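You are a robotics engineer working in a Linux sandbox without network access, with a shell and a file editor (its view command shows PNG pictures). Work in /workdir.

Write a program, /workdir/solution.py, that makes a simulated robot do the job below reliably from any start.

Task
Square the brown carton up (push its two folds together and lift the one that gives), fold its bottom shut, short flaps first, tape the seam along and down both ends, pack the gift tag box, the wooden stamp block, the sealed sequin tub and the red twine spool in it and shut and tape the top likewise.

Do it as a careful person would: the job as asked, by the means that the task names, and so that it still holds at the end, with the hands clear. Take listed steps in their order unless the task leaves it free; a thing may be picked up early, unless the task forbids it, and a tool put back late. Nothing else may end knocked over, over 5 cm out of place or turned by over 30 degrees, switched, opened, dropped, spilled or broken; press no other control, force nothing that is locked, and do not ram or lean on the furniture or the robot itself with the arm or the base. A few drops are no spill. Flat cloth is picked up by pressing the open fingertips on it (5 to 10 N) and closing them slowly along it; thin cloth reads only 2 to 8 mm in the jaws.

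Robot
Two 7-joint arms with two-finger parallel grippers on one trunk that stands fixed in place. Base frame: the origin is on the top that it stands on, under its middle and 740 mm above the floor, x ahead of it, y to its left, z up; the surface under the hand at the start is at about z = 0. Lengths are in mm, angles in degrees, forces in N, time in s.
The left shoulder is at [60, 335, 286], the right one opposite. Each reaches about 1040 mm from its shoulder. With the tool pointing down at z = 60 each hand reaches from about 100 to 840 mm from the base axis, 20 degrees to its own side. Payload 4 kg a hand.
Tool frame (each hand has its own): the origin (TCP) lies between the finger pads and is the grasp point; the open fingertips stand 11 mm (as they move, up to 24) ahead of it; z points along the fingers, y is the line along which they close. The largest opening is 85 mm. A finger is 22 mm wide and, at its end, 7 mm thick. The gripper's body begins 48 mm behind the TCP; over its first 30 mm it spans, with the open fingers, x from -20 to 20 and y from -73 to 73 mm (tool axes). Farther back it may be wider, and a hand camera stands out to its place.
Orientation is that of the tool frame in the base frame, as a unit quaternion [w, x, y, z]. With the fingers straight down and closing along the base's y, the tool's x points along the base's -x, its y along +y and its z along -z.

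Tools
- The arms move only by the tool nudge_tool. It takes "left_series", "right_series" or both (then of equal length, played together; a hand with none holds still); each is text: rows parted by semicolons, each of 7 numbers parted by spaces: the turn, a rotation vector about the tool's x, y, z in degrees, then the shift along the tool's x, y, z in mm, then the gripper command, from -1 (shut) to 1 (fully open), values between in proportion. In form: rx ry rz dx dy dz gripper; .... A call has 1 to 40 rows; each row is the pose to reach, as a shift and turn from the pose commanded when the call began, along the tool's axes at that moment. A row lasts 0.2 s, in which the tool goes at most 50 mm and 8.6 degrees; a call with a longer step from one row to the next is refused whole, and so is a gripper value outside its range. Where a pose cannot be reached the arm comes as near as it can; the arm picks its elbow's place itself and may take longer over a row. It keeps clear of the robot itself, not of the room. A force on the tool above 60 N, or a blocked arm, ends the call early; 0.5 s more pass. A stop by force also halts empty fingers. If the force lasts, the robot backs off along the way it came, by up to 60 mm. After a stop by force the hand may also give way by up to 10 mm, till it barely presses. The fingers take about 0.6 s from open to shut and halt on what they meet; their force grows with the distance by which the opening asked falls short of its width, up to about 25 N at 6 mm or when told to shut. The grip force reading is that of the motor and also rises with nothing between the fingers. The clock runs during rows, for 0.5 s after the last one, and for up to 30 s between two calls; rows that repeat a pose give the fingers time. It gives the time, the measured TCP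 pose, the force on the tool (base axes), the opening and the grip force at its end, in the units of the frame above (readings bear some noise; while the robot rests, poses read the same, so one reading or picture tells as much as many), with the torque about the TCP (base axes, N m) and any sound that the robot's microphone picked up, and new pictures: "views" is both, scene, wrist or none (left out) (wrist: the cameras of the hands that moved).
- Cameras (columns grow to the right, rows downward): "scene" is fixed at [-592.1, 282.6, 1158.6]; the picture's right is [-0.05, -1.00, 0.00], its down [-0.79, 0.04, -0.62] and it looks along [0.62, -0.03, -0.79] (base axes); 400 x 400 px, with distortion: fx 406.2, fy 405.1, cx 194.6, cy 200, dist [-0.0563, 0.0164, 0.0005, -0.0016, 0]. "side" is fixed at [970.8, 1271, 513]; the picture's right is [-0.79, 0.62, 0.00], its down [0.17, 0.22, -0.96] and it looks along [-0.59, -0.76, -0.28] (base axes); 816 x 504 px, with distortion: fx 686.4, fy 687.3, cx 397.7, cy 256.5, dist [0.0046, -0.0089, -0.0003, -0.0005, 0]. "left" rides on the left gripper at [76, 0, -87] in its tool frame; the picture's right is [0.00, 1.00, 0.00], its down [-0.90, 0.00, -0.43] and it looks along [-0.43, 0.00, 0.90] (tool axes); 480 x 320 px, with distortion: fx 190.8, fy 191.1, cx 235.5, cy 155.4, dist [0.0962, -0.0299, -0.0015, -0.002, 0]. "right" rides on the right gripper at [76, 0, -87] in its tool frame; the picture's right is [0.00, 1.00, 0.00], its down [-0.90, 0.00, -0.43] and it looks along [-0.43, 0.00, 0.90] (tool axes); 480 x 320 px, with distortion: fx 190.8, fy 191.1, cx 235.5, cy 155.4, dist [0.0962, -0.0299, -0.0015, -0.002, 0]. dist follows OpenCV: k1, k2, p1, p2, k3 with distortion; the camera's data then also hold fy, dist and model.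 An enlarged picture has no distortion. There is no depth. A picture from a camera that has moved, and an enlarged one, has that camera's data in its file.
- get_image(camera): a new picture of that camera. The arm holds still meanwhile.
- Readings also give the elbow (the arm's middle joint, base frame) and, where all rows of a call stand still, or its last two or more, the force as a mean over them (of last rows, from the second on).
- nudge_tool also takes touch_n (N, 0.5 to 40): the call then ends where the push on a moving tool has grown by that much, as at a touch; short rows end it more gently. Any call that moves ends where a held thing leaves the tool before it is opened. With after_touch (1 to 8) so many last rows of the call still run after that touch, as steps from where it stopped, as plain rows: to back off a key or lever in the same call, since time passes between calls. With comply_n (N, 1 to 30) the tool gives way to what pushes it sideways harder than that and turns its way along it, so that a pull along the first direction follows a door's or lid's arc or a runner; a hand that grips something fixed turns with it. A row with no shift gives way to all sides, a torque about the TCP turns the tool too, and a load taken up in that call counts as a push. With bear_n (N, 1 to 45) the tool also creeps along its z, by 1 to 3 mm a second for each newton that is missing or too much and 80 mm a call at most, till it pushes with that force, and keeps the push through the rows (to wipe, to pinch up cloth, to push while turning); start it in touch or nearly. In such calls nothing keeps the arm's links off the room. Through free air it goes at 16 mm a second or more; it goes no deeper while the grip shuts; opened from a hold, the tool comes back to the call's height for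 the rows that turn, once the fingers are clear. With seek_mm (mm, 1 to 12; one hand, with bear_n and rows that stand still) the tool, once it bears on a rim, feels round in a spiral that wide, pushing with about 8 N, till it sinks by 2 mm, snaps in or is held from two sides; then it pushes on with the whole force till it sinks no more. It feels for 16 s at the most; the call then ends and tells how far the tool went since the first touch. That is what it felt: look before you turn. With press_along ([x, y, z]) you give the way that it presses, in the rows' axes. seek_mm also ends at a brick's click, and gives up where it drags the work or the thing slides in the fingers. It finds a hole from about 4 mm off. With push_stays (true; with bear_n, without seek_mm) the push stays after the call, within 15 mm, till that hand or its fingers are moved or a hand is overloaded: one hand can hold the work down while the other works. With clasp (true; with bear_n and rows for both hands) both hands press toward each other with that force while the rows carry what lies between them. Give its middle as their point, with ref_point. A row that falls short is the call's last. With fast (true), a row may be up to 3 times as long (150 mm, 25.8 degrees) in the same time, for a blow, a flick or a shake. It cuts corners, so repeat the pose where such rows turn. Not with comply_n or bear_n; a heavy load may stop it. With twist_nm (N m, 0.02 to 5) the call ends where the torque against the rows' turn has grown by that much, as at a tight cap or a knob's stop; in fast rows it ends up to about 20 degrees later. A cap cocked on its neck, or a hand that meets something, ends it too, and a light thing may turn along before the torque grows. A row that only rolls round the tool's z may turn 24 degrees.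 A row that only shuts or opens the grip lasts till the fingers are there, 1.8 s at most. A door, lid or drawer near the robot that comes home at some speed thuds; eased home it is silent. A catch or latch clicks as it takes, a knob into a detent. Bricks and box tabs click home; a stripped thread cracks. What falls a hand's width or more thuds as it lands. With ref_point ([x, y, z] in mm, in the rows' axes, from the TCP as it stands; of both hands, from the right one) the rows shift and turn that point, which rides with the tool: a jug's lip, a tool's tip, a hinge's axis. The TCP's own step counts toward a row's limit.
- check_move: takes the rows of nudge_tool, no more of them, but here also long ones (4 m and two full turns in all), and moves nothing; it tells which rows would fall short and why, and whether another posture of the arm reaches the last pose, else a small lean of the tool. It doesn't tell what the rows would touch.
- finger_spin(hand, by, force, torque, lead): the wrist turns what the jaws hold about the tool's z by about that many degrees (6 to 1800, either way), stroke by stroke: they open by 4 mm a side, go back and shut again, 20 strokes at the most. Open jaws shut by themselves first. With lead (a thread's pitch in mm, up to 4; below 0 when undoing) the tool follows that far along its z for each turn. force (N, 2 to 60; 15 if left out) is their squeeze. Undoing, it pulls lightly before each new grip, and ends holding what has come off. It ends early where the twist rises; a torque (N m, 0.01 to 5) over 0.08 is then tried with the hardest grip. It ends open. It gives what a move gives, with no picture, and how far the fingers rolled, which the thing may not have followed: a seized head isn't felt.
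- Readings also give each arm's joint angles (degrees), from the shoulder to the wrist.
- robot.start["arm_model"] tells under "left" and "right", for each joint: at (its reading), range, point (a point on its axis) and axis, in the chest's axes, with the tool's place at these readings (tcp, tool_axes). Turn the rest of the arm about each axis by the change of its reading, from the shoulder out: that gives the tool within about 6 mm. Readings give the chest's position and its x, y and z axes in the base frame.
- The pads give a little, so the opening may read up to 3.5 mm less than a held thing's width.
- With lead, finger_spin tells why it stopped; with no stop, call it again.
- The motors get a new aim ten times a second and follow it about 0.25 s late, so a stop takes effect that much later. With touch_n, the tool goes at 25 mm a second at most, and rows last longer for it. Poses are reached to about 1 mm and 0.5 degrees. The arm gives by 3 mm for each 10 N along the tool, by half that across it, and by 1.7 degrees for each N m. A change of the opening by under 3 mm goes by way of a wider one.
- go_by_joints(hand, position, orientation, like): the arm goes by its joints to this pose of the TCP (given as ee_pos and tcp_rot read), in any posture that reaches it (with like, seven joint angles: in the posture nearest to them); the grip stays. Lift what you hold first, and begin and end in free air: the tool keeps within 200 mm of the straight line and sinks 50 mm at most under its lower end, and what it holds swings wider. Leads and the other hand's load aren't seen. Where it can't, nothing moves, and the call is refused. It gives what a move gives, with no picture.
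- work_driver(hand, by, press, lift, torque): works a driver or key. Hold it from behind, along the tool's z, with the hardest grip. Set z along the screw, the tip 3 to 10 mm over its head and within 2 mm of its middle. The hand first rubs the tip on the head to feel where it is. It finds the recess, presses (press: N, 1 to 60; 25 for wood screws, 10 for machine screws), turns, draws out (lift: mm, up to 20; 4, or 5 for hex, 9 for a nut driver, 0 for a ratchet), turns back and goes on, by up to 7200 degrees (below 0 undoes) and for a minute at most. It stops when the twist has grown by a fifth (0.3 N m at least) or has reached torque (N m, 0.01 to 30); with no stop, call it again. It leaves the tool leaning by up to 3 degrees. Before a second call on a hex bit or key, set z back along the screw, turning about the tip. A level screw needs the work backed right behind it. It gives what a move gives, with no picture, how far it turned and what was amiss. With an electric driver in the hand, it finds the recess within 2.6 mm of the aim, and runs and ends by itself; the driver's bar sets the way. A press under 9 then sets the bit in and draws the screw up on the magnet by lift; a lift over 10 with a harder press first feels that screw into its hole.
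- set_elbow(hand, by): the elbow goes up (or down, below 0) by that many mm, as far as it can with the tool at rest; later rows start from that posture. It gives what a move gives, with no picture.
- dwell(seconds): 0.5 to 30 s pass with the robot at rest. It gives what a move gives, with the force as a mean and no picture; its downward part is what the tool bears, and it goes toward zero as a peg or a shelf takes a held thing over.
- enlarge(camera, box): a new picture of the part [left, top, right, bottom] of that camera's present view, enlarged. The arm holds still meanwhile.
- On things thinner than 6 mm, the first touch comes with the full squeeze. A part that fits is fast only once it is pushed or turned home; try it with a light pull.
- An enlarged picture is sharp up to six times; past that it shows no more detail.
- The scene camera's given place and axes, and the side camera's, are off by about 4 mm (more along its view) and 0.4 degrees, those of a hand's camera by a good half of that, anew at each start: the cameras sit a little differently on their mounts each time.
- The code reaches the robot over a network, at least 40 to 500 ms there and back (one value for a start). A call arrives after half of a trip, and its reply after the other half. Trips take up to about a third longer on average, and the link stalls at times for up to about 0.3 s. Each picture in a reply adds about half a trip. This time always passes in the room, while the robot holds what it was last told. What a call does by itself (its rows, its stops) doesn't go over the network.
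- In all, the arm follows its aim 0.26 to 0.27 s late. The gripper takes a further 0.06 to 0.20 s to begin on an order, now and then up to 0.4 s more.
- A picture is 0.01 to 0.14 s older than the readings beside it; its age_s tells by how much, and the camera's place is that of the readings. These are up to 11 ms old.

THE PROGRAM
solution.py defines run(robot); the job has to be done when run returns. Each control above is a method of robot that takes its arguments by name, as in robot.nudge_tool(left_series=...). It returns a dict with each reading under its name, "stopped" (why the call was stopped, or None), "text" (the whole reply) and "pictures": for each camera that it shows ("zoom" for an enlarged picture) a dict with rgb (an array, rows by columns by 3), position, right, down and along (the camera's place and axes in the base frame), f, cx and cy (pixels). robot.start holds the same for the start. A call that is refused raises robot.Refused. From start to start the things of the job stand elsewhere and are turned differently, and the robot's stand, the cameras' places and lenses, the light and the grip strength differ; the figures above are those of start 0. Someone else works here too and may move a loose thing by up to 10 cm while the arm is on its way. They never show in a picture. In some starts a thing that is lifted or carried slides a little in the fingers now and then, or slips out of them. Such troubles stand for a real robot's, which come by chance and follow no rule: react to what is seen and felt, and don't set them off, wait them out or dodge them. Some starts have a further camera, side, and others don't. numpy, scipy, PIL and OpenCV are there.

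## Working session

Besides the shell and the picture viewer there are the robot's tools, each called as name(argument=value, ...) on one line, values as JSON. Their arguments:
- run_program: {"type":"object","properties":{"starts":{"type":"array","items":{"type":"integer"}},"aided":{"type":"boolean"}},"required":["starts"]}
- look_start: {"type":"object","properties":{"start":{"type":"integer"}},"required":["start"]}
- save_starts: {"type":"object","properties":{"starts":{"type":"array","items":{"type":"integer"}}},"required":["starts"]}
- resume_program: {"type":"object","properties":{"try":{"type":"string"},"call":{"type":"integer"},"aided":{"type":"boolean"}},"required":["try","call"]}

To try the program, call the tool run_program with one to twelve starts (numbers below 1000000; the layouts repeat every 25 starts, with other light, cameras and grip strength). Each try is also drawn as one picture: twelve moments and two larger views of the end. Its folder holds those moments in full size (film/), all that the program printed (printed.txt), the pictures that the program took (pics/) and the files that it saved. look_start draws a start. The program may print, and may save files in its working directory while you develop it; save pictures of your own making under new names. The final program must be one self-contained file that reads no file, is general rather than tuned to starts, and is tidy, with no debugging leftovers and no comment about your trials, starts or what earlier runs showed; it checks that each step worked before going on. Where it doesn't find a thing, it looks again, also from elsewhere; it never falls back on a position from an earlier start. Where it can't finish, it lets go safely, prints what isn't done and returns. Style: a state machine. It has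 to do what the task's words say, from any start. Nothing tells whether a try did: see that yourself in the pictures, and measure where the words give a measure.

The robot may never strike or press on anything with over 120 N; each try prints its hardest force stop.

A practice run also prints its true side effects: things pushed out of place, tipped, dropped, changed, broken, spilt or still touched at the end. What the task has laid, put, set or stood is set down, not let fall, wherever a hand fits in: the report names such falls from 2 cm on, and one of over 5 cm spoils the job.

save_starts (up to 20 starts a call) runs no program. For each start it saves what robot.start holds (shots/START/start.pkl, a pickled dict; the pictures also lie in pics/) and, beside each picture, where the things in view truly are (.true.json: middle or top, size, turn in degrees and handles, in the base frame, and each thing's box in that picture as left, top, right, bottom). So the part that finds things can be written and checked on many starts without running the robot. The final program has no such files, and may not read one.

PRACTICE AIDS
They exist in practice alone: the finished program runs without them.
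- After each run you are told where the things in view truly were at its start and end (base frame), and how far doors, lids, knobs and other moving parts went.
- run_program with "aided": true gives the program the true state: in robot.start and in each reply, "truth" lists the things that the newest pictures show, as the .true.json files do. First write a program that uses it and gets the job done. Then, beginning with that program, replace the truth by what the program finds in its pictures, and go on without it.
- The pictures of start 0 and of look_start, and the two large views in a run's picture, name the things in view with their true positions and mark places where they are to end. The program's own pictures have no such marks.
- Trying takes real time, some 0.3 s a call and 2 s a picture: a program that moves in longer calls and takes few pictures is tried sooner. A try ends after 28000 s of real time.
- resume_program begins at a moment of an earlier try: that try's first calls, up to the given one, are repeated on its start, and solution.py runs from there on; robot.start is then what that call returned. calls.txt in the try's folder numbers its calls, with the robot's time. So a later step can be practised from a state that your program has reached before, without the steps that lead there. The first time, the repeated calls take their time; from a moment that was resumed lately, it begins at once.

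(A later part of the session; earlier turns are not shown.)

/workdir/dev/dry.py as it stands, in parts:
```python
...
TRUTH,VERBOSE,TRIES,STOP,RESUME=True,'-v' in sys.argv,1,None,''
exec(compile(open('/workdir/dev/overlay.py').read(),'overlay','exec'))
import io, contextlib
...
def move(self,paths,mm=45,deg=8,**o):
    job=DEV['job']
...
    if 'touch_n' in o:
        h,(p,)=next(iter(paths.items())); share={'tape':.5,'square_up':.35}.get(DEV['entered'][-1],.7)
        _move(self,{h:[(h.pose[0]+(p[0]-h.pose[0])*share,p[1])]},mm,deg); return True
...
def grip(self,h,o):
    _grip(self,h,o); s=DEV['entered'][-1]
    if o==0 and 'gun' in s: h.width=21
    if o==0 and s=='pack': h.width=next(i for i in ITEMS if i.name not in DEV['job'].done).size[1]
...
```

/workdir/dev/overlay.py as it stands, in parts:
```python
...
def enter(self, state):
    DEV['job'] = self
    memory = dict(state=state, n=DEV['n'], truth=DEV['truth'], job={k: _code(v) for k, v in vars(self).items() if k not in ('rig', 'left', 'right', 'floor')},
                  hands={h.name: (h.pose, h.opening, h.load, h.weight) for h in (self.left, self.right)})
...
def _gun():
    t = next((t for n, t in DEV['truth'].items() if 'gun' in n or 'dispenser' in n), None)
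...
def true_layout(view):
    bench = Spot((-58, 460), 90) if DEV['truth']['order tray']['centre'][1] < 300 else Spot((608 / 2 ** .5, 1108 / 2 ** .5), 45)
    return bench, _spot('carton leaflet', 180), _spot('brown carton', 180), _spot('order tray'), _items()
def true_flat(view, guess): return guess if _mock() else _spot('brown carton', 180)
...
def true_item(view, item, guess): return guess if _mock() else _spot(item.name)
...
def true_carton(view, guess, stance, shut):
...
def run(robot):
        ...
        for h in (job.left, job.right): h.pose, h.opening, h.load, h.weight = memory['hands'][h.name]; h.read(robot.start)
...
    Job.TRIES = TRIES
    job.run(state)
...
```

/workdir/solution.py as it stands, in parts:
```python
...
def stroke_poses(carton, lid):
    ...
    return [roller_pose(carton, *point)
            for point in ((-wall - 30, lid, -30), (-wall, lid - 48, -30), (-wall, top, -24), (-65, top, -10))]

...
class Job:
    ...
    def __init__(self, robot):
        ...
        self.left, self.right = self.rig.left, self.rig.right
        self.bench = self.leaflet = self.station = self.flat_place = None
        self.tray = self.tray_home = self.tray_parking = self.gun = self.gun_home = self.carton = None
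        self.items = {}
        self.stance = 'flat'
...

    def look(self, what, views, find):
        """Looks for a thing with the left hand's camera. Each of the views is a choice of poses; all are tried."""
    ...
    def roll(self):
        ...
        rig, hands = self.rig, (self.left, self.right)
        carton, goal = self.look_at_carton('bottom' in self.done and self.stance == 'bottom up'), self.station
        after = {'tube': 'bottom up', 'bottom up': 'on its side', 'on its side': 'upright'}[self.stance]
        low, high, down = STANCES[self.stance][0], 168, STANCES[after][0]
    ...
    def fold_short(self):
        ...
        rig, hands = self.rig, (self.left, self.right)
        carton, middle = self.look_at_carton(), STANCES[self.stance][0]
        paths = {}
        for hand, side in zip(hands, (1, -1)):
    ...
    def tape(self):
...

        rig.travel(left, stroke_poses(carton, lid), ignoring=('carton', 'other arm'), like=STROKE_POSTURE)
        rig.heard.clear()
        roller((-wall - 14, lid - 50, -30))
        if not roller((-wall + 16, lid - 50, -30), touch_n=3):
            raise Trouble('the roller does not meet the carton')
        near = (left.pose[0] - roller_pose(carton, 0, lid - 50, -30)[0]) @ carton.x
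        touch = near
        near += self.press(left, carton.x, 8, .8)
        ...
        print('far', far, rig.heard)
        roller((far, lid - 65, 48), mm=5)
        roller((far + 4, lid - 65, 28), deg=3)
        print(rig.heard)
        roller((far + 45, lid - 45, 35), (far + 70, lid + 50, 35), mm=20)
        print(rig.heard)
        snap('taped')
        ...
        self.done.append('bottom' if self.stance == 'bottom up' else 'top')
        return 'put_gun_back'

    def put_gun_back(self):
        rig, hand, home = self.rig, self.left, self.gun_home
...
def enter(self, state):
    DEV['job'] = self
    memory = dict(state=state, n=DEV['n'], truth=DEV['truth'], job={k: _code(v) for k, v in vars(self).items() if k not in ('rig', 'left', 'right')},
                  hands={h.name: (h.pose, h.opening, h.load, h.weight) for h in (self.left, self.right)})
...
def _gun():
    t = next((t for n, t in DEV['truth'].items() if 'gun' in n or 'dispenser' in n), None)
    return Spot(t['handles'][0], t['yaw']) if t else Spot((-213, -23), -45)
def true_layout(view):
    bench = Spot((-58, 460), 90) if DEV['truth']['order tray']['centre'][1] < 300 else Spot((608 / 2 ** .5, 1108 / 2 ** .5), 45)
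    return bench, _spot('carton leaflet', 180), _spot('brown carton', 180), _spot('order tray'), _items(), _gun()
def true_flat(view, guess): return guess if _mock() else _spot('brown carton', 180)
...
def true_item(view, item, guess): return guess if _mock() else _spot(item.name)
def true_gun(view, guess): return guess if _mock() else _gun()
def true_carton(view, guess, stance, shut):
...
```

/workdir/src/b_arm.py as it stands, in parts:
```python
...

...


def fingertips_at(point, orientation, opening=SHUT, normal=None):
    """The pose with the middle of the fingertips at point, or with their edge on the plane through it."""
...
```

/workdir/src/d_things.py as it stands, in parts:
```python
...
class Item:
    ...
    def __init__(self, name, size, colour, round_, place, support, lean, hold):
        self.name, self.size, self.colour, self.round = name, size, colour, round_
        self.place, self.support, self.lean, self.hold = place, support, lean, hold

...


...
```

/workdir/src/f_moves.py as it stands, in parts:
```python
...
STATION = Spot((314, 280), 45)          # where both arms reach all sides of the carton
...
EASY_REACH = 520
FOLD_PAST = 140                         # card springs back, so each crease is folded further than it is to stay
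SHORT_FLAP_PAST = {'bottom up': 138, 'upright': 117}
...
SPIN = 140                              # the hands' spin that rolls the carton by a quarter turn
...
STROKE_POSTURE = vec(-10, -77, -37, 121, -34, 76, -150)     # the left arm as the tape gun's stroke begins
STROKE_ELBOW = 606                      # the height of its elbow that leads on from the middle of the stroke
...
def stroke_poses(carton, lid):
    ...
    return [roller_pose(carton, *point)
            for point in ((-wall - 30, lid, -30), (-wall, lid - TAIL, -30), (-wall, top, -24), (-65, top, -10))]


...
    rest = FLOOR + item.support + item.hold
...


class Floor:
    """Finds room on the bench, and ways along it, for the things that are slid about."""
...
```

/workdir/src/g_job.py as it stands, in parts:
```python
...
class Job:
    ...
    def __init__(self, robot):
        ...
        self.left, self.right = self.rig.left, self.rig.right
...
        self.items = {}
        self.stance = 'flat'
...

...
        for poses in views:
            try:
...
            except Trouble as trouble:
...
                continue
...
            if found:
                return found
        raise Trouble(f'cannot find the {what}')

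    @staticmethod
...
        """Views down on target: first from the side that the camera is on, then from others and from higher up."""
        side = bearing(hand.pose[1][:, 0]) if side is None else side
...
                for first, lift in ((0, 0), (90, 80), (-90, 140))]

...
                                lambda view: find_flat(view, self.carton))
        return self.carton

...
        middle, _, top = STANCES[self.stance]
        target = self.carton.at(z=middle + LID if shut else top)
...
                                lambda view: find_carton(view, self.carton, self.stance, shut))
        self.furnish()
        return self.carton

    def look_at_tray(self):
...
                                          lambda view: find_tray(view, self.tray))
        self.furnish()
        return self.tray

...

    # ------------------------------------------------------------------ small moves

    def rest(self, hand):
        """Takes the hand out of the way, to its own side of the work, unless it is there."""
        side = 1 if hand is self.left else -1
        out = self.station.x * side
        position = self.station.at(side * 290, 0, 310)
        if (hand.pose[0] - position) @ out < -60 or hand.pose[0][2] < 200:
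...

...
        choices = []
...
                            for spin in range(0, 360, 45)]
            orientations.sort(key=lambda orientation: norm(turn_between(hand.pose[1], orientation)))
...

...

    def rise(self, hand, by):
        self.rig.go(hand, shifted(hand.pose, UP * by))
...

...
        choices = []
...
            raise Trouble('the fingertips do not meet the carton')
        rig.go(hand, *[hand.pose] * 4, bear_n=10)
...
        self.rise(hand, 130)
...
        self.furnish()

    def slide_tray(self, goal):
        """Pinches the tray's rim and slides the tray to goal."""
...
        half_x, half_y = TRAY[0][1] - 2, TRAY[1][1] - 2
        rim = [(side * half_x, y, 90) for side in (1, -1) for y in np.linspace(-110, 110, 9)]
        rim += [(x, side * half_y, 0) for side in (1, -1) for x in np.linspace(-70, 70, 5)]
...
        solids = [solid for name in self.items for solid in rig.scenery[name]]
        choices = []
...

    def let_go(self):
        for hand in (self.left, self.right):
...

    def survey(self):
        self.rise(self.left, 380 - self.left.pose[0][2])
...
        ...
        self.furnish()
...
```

View /workdir/dev/m.png

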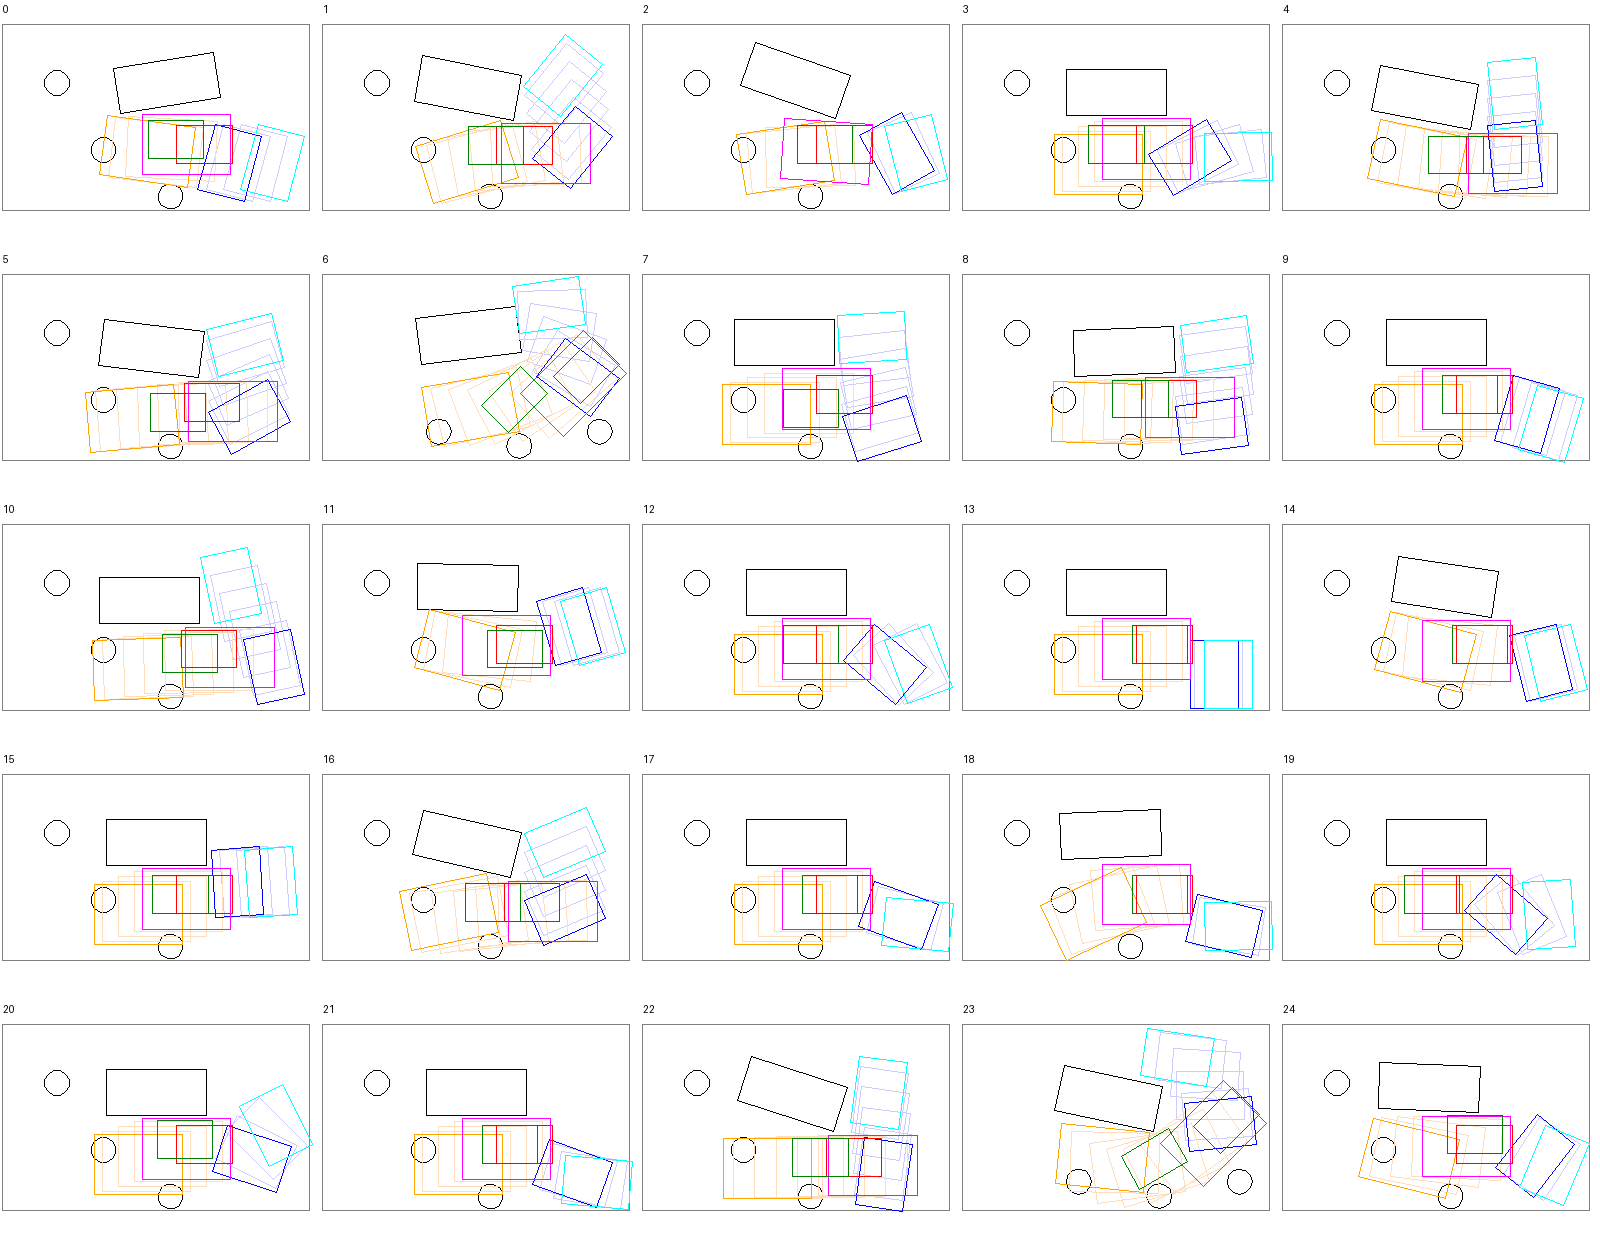

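```bash
cd /workdir && cp -r src /tmp/src_1600 && python3 - <<'E'
s=open('src/g_job.py').read()
def cut(a,b,new):
    global s
    i=s.index(a); j=s.index(b,i); s=s[:i]+new+s[j:]
def rep(a,b):
    global s
    assert s.count(a)==1,(a,s.count(a)); s=s.replace(a,b)

rep('''        self.bench = self.leaflet = self.station = self.flat_place = None
        self.tray = self.tray_home = self.tray_parking = self.gun = self.gun_home = self.carton = None
''','''        self.bench = self.leaflet = self.floor = self.station = None
        self.carton = self.tray = self.tray_home = self.gun = self.gun_home = self.gun_rest = None
''')

cut("    def look(self, what","    # ------------------------------------------------------------------ small moves",'''    def look(self, hand, what, views, find):
        """Looks for a thing with the hand's camera, view after view. Each view is a choice of poses."""
        for poses in views:
            try:
                self.rig.travel(hand, self.rig.best(hand, [[pose] for pose in poses], enough=30)[0])
            except Trouble as trouble:
                print(f'looking for the {what}: {trouble}')
                continue
            found = find(self.rig.picture(hand.name))
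            if found:
                return found
        raise Trouble(f'cannot find the {what}')

    @staticmethod
    def views_of(hand, target, height, side=None):
        """Views down on target: first from the side that the camera is on, then from others and from higher up."""
        side = bearing(hand.pose[1][:, 0]) if side is None else side
        turns = 0, 45, -45, 90, -90, 135, -135, 180
        return [[view_from(target, height + lift, side + first + turn) for turn in turns]
                for first, lift in ((0, 0), (90, 80), (-90, 140))]

    def look_at_flat(self, hand):
        self.carton = self.look(hand, 'flat carton', self.views_of(hand, self.carton.at(-60), 380),
                                lambda view: find_flat(view, self.carton))
        return self.carton

    def look_at_carton(self, hand, shut=False):
        middle, _, top = STANCES[self.stance]
        target = self.carton.at(z=middle + LID if shut else top)
        self.carton = self.look(hand, 'carton', self.views_of(hand, target, 290),
                                lambda view: find_carton(view, self.carton, self.stance, shut))
        self.furnish()
        return self.carton

    def look_at_tray(self):
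        self.tray, self.items = self.look(self.left, 'tray', self.views_of(self.left, self.tray.centre, 380),
                                          lambda view: find_tray(view, self.tray))
        self.furnish()
        return self.tray

    def look_at_gun(self, hand):
        grip = (*gun_grip_pose(self.gun), 52)
        views = [[shifted(grip, UP * height - self.gun.x * back) for back in (30, 70, 110)] for height in (190, 270)]
        views += self.views_of(hand, self.gun.at(100), 400)
        self.gun = self.look(hand, 'tape gun', views, lambda view: find_gun(view, self.gun))
        self.furnish()
        return self.gun

''')

cut("    def rest(self, hand):","    def rise(self",'''    def rest(self, hand):
        """Takes the hand out of the way, to its own side of the work, unless it is there."""
        side = 1 if hand is self.left else -1
        out = self.station.x * side
        position = self.station.at(side * 290, 0, 310)
        if (hand.pose[0] - position) @ out < -60 or hand.pose[0][2] < 200:
            self.withdraw(hand, [position])

    def withdraw(self, hand, positions, later=()):
        """Takes the hand to the first of the positions where it has room, turning it no more than need be."""
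        choices = []
        for position in positions:
            orientations = [leaning(unit(position * [1, 1, 0] - hand.chain.base), 0) @ rot(UP, spin)
                            for spin in range(0, 360, 45)]
            orientations.sort(key=lambda orientation: norm(turn_between(hand.pose[1], orientation)))
            choices += [[(position, orientation)] for orientation in orientations]
        self.rig.travel(hand, self.rig.best(hand, choices, enough=35, later=later)[0], later=later)

    def make_room_for_left(self, poses):
        """Draws the right arm in, to the side where it leaves the left one room for these poses."""
        left, base = self.left, self.right.chain.base
        postures = self.rig.rate(left, poses, ignoring=('other arm', 'gun', 'carton'))
        later = [left.chain.swept(postures[0][0], poses, left.shape())] if postures else []
        self.withdraw(self.right, [base + heading(side) * 300 + UP * 400 for side in (62, 20, -45)], later)

''')

rep('''    def let_go(self):''','''    def drag(self, hand, way, height, offsets):
        """Slides a thing of that height along the way under the open fingertips, at one of the offsets along it."""
        rig = self.rig
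        choices = []
        for x, turn in itertools.product(offsets, (0, -45, -90, 45, 180, 135)):
            poses = [fingertips_at(spot.at(x, 0, height), leaning(heading(spot.yaw + turn), 0), OPEN) for spot in way]
            choices.append([shifted(poses[0], UP * 130), *poses, shifted(poses[-1], UP * 130)])
        (above, *poses, _), _ = rig.best(hand, choices, ignoring=('carton',))
        rig.travel(hand, [above, *poses], ignoring=('carton',))
        rig.go(hand, shifted(poses[0], UP * 12))
        if not rig.go(hand, shifted(poses[0], UP * -8), touch_n=6):
            raise Trouble('the fingertips do not meet the carton')
        rig.go(hand, *[hand.pose] * 4, bear_n=10)
        sunk = UP * (hand.pose[0][2] - poses[0][0][2])
        rig.go(hand, *[shifted(pose, sunk) for pose in poses[1:]], mm=15, deg=3, bear_n=10)
        self.rise(hand, 130)
        self.carton = way[-1]
        self.furnish()

    def slide_tray(self, goal):
        """Pinches the tray's rim and slides the tray to goal."""
        rig, hand, tray = self.rig, self.left, self.tray
        carton = self.carton.outline(*(FLAT if self.stance == 'flat' else STANDING))
        way = self.floor.way(TRAY, tray, goal, [carton, *self.floor.posts])
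        pull = unit(tray.local(goal.centre) + 1e-6)
        half_x, half_y = TRAY[0][1] - 2, TRAY[1][1] - 2
        rim = [(side * half_x, y, 90) for side in (1, -1) for y in np.linspace(-110, 110, 9)]
        rim += [(x, side * half_y, 0) for side in (1, -1) for x in np.linspace(-70, 70, 5)]
        rim.sort(key=lambda point: abs(point[0] * pull[1] - point[1] * pull[0]) - .2 * (point[:2] @ pull[:2]))
        solids = [solid for name in self.items for solid in rig.scenery[name]]
        choices = []
        for (x, y, turn), flip in itertools.product(rim, (0, 180)):
            poses = [fingertips_at(spot.at(x, y, TRAY_FLOOR + 1.5), leaning(heading(spot.yaw + turn + flip), 0))[:2]
                     for spot in way]
            if hand_room(poses[0], 24, solids) > 3:
                choices.append([(*shifted(poses[0], UP * 110), 24), *poses, shifted(poses[-1], UP * 110)])
        (above, *poses, _), _ = rig.best(hand, choices[:16], ignoring=tuple(self.items))
        rig.travel(hand, [above, *poses], ignoring=tuple(self.items))
        rig.go(hand, shifted(poses[0], UP * 70))
        if rig.go(hand, poses[0], touch_n=8) and hand.pose[0][2] > poses[0][0][2] + 3:
            raise Trouble('the fingers land on something beside the rim')
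        rig.grip(hand, SHUT)
        rig.go(hand, *poses[1:], mm=12, deg=3)
        rig.grip(hand, 24)
        self.rise(hand, 110)
        self.tray = goal
        self.items = {name: Spot(goal.place(tray.local(spot.centre)), spot.yaw + goal.yaw - tray.yaw)
                      for name, spot in self.items.items()}
        self.furnish()

    def lift_gun(self, hand):
        rig, gun = self.rig, self.gun
        grip = gun_grip_pose(gun)
        rig.travel(hand, [(grip[0] + UP * 110, grip[1], 52), grip, shifted(grip, UP * 160)], ignoring=('gun',))
        rig.go(hand, shifted(grip, UP * 50))
        rig.go(hand, grip, touch_n=8)
        rig.grip(hand, SHUT)
        if abs(hand.width - HANDLE) > 5:
            rig.grip(hand, 52)
            raise Trouble('the handle is not in the fingers')
        hand.load, hand.weight, self.gun = GUN_IN_HAND, GUN_WEIGHT, None
        self.gun_home = self.gun_home or gun
        self.furnish()
        rig.go(hand, shifted(grip, UP * 160), mm=15)

    def lay_gun(self, hand, spot):
        rig, grip = self.rig, gun_grip_pose(spot)
        rig.travel(hand, [shifted(grip, UP * 160), grip], shape=hand_balls(HANDLE))
        rig.go(hand, shifted(grip, UP * 25), mm=25)
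        rig.go(hand, shifted(grip, UP * -6), touch_n=5)
        hand.load, hand.weight, self.gun = None, 0.0, spot
        rig.grip(hand, 52)
        rig.go(hand, shifted(grip, UP * 110))
        self.furnish()

    def let_go(self):''')

cut("    def survey(self):","    # ------------------------------------------------------------------ states: the carton",'''    def survey(self):
        self.rise(self.left, 380 - self.left.pose[0][2])
        self.bench, self.leaflet, self.carton, self.tray, self.items = self.look(
            self.left, 'things on the bench', self.views_of(self.left, vec(230, 170, 0), 520, side=135), find_layout)
        self.floor = Floor(self.bench, self.leaflet, [self.left.chain.base, self.right.chain.base])
        self.station = self.floor.station()
        self.furnish()
        return 'find_gun'

    def find_gun(self):
        """The tape gun lies beyond the carton, on the right arm's side."""
        hand = self.right
        self.rise(hand, 380 - hand.pose[0][2])
        views = [view for x, y in ((-1020, -230), (-1080, -480), (-800, -200))
                 for view in self.views_of(hand, self.bench.at(x, y), 480)[:1]]
        self.gun = self.look(hand, 'tape gun', views, lambda view: find_gun(view, None))
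        self.furnish()
        return 'clear_tray'

    def clear_tray(self):
        """Slides the tray out of the way of the work, until it is seen to be."""
        tray = self.look_at_tray()
        self.tray_home = self.tray_home or tray
        goal = self.floor.parking(tray, self.carton, self.floor.flat_place(), self.station)
        if goal.near(tray, 25, 8):
            return 'place_flat'
        self.slide_tray(goal)
        return 'clear_tray'

    def place_flat(self):
        """Slides the flat carton to where there is room to open it, until it is seen to be there."""
        self.rest(self.right)
        flat, goal = self.look_at_flat(self.left), self.floor.flat_place()
        if flat.near(goal, 18, 4) and apart(flat.outline(*FLAT), self.floor.leaflet) > 5:
            return 'square_up'
        self.rest(self.left)
        self.drag(self.right, self.floor.way(FLAT, flat, goal, [self.tray.outline(*TRAY)]), 8, (-60, -100, -30, 0))
        return 'place_flat'

''')

rep('''        carton, goal = self.look_at_carton('bottom' in self.done and self.stance == 'bottom up'), self.station
''','''        self.rest(self.right)
        carton, goal = self.look_at_carton(self.left, self.stance == 'bottom up'), self.station
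''')
rep('''                    stops = [(carton, low + 110, first, 30), (carton, low, first, 18), (carton, low, first, gap),
                             (goal, high, first, gap)]
''','''                    stops = [(carton, low + 110, first, 30), (carton, low, first, 18), (carton, low, first, gap),
                             (carton, low + 20, first, gap), (goal, high, first, gap)]
''')
rep('''        carton, middle = self.look_at_carton(), STANCES[self.stance][0]
        paths = {}''','''        self.rest(self.right)
        carton, middle = self.look_at_carton(self.left), STANCES[self.stance][0]
        paths = {}''')
rep('''        carton, middle = self.look_at_carton(), STANCES[self.stance][0]
        above, astride''','''        self.rest(right)
        carton, middle = self.look_at_carton(left), STANCES[self.stance][0]
        above, astride''')
rep("        return 'hold_seam'\n","        return 'take_gun'\n")

cut("    def hold_seam(self):","    def tape(self):",'''    def take_gun(self):
        """The left hand takes the tape gun up; the right one brings it over if it lies too far off."""
        grip = gun_grip_pose(self.gun)
        poses = [shifted(grip, UP * 190), grip]
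        if not any(room > 0 for _, room in self.rig.rate(self.left, poses, ignoring=('gun', 'other arm'))):
            return 'bring_gun'
        self.make_room_for_left(poses)
        self.gun_rest = self.look_at_gun(self.left)
        self.lift_gun(self.left)
        return 'hold_seam'

    def bring_gun(self):
        others = [self.station.outline((-170, 170), (-130, 150)), self.tray.outline(*TRAY)]
        self.rest(self.left)
        self.look_at_gun(self.right)
        self.lift_gun(self.right)
        self.lay_gun(self.right, self.floor.nearest_free(GUN, HANDOVER, others))
        return 'take_gun'

    def hold_seam(self):
        """The left hand brings the gun to the carton, and the right one presses both long flaps down."""
        rig, hand = self.rig, self.right
        carton, lid = self.look_at_carton(hand, shut=True), STANCES[self.stance][0] + LID
        stroke = stroke_poses(carton, lid)
        self.make_room_for_left(stroke)
        rig.travel(self.left, stroke, ignoring=('carton', 'other arm'), like=STROKE_POSTURE)
        poses = [seam_pose(carton, lid + 100, OPEN), seam_pose(carton, lid, 30), aside_pose(carton, lid + 25),
                 aside_pose(carton, lid)]
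        later = [self.left.chain.swept(self.left.q, stroke, self.left.shape())]
        rig.travel(hand, poses, ignoring=('carton', 'other arm'), later=later)
        rig.go(hand, seam_pose(carton, lid + 55, OPEN))
        rig.go(hand, *[seam_pose(carton, lid + height, opening)
                       for height, opening in zip(np.linspace(50, -4, 12), np.linspace(OPEN, 34, 12))])
        self.hold_down(hand, 24)
        return 'tape'

''')
rep('''        rig.travel(left, stroke_poses(carton, lid), ignoring=('carton', 'other arm'), like=STROKE_POSTURE)
        rig.heard.clear()
        roller((-wall - 14, lid - 50, -30))
        if not roller((-wall + 16, lid - 50, -30), touch_n=3):
            raise Trouble('the roller does not meet the carton')
        near = (left.pose[0] - roller_pose(carton, 0, lid - 50, -30)[0]) @ carton.x
''','''        rig.heard.clear()
        roller((-wall - 14, lid - TAIL, -30))
        if not roller((-wall + 16, lid - TAIL, -30), touch_n=3):
            raise Trouble('the roller does not meet the carton')
        near = (left.pose[0] - roller_pose(carton, 0, lid - TAIL, -30)[0]) @ carton.x
''')
rep('''        roller((far, lid - 65, 48), mm=5)
        roller((far + 4, lid - 65, 28), deg=3)
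        print(rig.heard)
        roller((far + 45, lid - 45, 35), (far + 70, lid + 50, 35), mm=20)
''','''        roller((far, lid - TAIL, 48), mm=5)
        print(rig.heard)
        roller((far + 3, lid - TAIL, 32), deg=3)
        print(rig.heard)
        roller((far + 45, lid - 35, 35), (far + 70, lid + 50, 35), mm=20)
''')
cut("    def put_gun_back(self):","    # ------------------------------------------------------------------ states: packing",'''    def put_gun_down(self):
        grip = gun_grip_pose(self.gun_rest)
        self.make_room_for_left([shifted(grip, UP * 160), grip])
        self.lay_gun(self.left, self.gun_rest)
        self.withdraw(self.left, [self.station.at(150, 0, 400)])
        return 'return_gun' if 'top' in self.done else 'roll'

''')
rep("return 'put_gun_back'","return 'put_gun_down'")

cut("    def pack(self):","    def finish(self):",'''    def pack(self):
        """Takes the next thing from the tray and sets it down in the carton."""
        rig, hand = self.rig, self.left
        item = next((item for item in ITEMS if item.name not in self.done), None)
        if item is None:
            return 'fold_short'
        self.rest(self.right)
        inside = packing_poses(self.look_at_carton(hand), item)
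        spot = self.items[item.name]
        spot = self.items[item.name] = self.look(hand, item.name, self.views_of(hand, spot.at(z=item.size[2]), 260),
                                                 lambda view: find_item(view, item, spot))
        self.furnish()
        opening, ignoring = item.size[1] + 22, ('carton', *self.items)
        others = [solid for name in ignoring if name != item.name for solid in rig.scenery[name]]
        period = 30 if item.round else 90 if item.size[0] == item.size[1] else 180
        sides = sorted(spot.yaw + np.arange(0, 360, period),
                       key=lambda side: abs(wrap(side - bearing(inside[0][1][:, 0]))))
        picks = [(spot.at(z=TRAY_FLOOR + item.hold), leaning(heading(side), abs(item.lean)), opening) for side in sides]
        picks.sort(key=lambda pick: -min(5, hand_room(pick, opening, others)))
        (above, pick), _ = rig.best(hand, [[shifted(pick, UP * 110), pick] for pick in picks], ignoring=tuple(self.items))
        rig.travel(hand, [above, pick], ignoring=tuple(self.items))
        seen = find_item(rig.picture(hand.name), item, spot)
        if not seen or not seen.near(spot, 6):
            self.items[item.name] = seen or spot
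            raise Trouble(f'the {item.name} is no longer where it was')
        rig.go(hand, shifted(pick, UP * 55))
        if rig.go(hand, pick, touch_n=6):
            raise Trouble(f'the fingers land on something beside the {item.name}')
        rig.grip(hand, SHUT)
        print('width', hand.width)
        if abs(hand.width - item.size[1]) > 6:
            rig.grip(hand, opening)
            raise Trouble(f'the {item.name} is not in the fingers')
        hand.load = item.in_hand()
        del self.items[item.name]
        self.furnish()
        rig.go(hand, above[:2], mm=25)
        rig.travel(hand, inside, ignoring=('carton',), shape=hand_balls(item.size[1]))
        rig.go(hand, *inside[1:3], mm=15)
        touched = rig.go(hand, shifted(inside[3], UP * -8), touch_n=4)
        print('set', touched, hand.measured[0][2] - inside[3][0][2])
        hand.load = None
        rig.grip(hand, item.size[1] + 12)
        rig.go(hand, shifted(hand.pose, UP * 45), *inside[1::-1], mm=25)
        self.done.append(item.name)
        return 'pack'

    def return_gun(self):
        """The right hand takes the tape gun home if it brought it over."""
        if not self.gun.near(self.gun_home, 120):
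            self.rest(self.left)
            self.look_at_gun(self.right)
            self.lift_gun(self.right)
            self.lay_gun(self.right, self.gun_home)
        return 'make_way'

    def make_way(self):
        """Slides the finished carton off the tray's own place, until it is seen to be."""
        self.rest(self.right)
        carton = self.look_at_carton(self.left, shut=True)
        tray = self.tray.outline(*TRAY)
        goal = self.floor.nearest_free(STANDING, carton, [hull(np.r_[tray, self.tray_home.outline(*TRAY)])])
        if goal.near(carton, 8, 8):
            return 'return_tray'
        self.drag(self.left, self.floor.way(STANDING, carton, goal, [tray, *self.floor.posts]), 2 * LID + 3, (0, 30))
        return 'make_way'

    def return_tray(self):
        if self.look_at_tray().near(self.tray_home, 15, 8):
            return 'finish'
        self.slide_tray(self.tray_home)
        return 'return_tray'

''')
open('src/g_job.py','w').write(s)

s=open('src/f_moves.py').read()
rep("EASY_REACH = 520\n","HANDOVER = Spot((170, -180), -90)       # where both arms can take the tape gun\nEASY_REACH = 520\n")
rep("STROKE_POSTURE =","TAIL = 48                               # how far the tape goes down each end wall\nSTROKE_POSTURE =")
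rep("(-wall, lid - 48, -30)","(-wall, lid - TAIL, -30)")
rep('''class Floor:''','''def packing_poses(carton, item):
    """The hand's way with an item: over the carton, down its middle, over the item's place and down on it."""
    orientation = leaning(carton.x * np.sign(item.lean), abs(item.lean))
    rest = FLOOR + item.support + item.hold
    heights = OPEN_END + LID + item.hold + 30, 80 + item.hold, rest + 20, rest
    places = item.place * .6, item.place * .6, item.place, item.place
    return [(carton.at(x, 0, z), orientation) for x, z in zip(places, heights)]


class Floor:''')
open('src/f_moves.py','w').write(s)

s=open('src/b_arm.py').read()
rep('''def fingertips_at(''','''def hand_room(pose, opening, solids):
    """The gap between the hand at that pose and the nearest of the solids."""
    balls = hand_balls(opening)
    centres = pose[0] + balls[:, :3] @ pose[1].T
    return min(((solid.distance(centres) - balls[:, 3]).min() for solid in solids), default=math.inf)


def fingertips_at(''')
open('src/b_arm.py','w').write(s)

s=open('src/d_things.py').read()
rep('''        self.place, self.support, self.lean, self.hold = place, support, lean, hold
''','''        self.place, self.support, self.lean, self.hold = place, support, lean, hold

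    def in_hand(self):
        """Balls that wrap it, in the frame of the hand that holds it."""
        length, width, height = self.size
        centres = [[x, 0, height / 2 - self.hold] for x in ((width - length) / 2, (length - width) / 2)]
        return np.c_[centres @ leaning(vec(1, 0, 0), abs(self.lean)), [36, 36]]
''')
open('src/d_things.py','w').write(s)

s=open('dev/overlay.py').read()
rep("_spot('order tray'), _items(), _gun()","_spot('order tray'), _items()")
rep("    return Spot(t['handles'][0], t['yaw']) if t else Spot((-213, -23), -45)","    if _mock(): return Spot((200, -550), -90) if DEV['job'].bench.yaw > 70 else Spot((-213, -23), -45)\n    return Spot(t['handles'][0], t['yaw']) if t and t['name'] in DEV['fresh'] else None")
rep("def true_gun(view, guess): return guess if _mock() else _gun()","def true_gun(view, guess): return guess if _mock() and guess else _gun()")
rep("if k not in ('rig', 'left', 'right')}","if k not in ('rig', 'left', 'right', 'floor')}")
rep("        job.furnish()\n","        job.furnish(); job.floor = Floor(job.bench, job.leaflet, [job.left.chain.base, job.right.chain.base])\n")
open('dev/overlay.py','w').write(s)
s=open('dev/dry.py').read()
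rep("if o==0 and s=='take_gun'","if o==0 and 'gun' in s")
rep("'flat',uv(j.flat_place.centre)[:2],j.flat_place.yaw,'tray shift %.0f'%norm(j.tray_parking.centre-j.tray_home.centre),","")
rep('''    if 'touch_n' in o:
''','''    if 'touch_n' in o and (DEV['entered'][-1] in ('clear_tray','return_tray') or 'gun' in DEV['entered'][-1] or DEV['entered'][-1]=='pack' and job.left.load is None): return _move(self,paths,mm,deg)
    if 'touch_n' in o:
''')
open('dev/dry.py','w').write(s)
E
grep -h -o 'tape [a-z]* [^;]*' runs/0{04,09,45}*/printed.txt 2>/dev/null | head; ls runs/004_start6; (timeout 280 python3 dev/dry.py 13 0 1 4 > /tmp/d1.txt 2>&1 &  timeout 280 python3 dev/dry.py 6 23 7 22 > /tmp/d2.txt 2>&1; wait); cat /tmp/d1.txt /tmp/d2.txt
```

```text
calls.txt
carton.png
film.png
gun.png
leaf.png
leaf1.png
leaf2.png
leaf3.png
leaf4.png
printed.txt
solution.py
13 cpu 7 ['== fold_short at call 91, t 187', 'looking for the carton: the right hand cannot get there', 'looking for the carton: the right hand cannot get there', 'looking for the carton: the right hand cannot get there', 'hold_seam: cannot find the carton', 'Given up. Done: []', '== over at call 144, t 305 hold_seam']
   find_gun right room -4 t 21 calls 10 -4 shelf ball 10 step 0/1 [ 31 -21 -71  92 160 -95 -57]
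   place_flat left room 50 t 15 calls 3 
   place_flat right room 25 t 18 calls 8 
0 cpu 9 ['== fold_short at call 90, t 170', 'looking for the carton: the right hand cannot get there', 'looking for the carton: the right hand cannot get there', 'looking for the carton: the right hand cannot get there', 'hold_seam: cannot find the carton', 'Given up. Done: []', '== over at call 142, t 284 hold_seam']
   find_gun right room -4 t 33 calls 18 -4 shelf ball 10 step 0/1 [ 31 -21 -71  92 160 -95 -57]
1 cpu 6 ['place_flat: the right hand cannot get there', 'Given up. Done: []', '== over at call 48, t 96 place_flat']
   find_gun right room -4 t 33 calls 18 -4 shelf ball 10 step 0/1 [ 31 -21 -71  92 160 -95 -57]
4 cpu 6 ['place_flat: the right hand cannot get there', 'Given up. Done: []', '== over at call 46, t 85 place_flat']
   find_gun right room -4 t 33 calls 18 -4 shelf ball 10 step 0/1 [ 31 -21 -71  92 160 -95 -57]
6 cpu 6 ['short by 20 mm and 0 degrees right[ -80.  -47. -117.  146.   98.  -41.  112.]', 'place_flat: a pose is out of reach', 'Given up. Done: []', '== over at call 47, t 95 place_flat']
   clear_tray left room -5 t 9 calls 3 -5 wall ball 35 step 11/12 [ 62  36  67 113 -40  58  78]
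   place_flat left room 36 t 19 calls 12 
   place_flat right room -13 t 18 calls 5 -11 joint 4 step 3/14 [-52 -34 -81 136 139 -58  78]
23 cpu 7 ['place_flat: the right hand cannot get there', 'Given up. Done: []', '== over at call 49, t 102 place_flat']
   clear_tray left room -9 t 10 calls 2 -9 wall ball 31 step 13/14 [ 54  28  61 121 -32  49 -58]
   place_flat left room 2 t 32 calls 18 13 other arm ball 17 step 0/1 [ 53  59 -90  57  63 106 147]
   place_flat left room 50 t 18 calls 6 
7 cpu 10 ['== fold_short at call 94, t 192', 'looking for the carton: the right hand cannot get there', 'looking for the carton: the right hand cannot get there', 'looking for the carton: the right hand cannot get there', 'hold_seam: cannot find the carton', 'Given up. Done: []', '== over at call 142, t 307 hold_seam']
   find_gun right room -4 t 26 calls 12 -4 shelf ball 10 step 0/1 [ 31 -21 -71  92 160 -95 -57]
   place_flat right room 22 t 14 calls 7 
22 cpu 5 ['place_flat: the right hand cannot get there', 'Given up. Done: []', '== over at call 33, t 63 place_flat']
   find_gun right room -6 t 21 calls 9 -6 shelf ball 10 step 0/1 [ 31 -21 -71  92 160 -95 -60]
```

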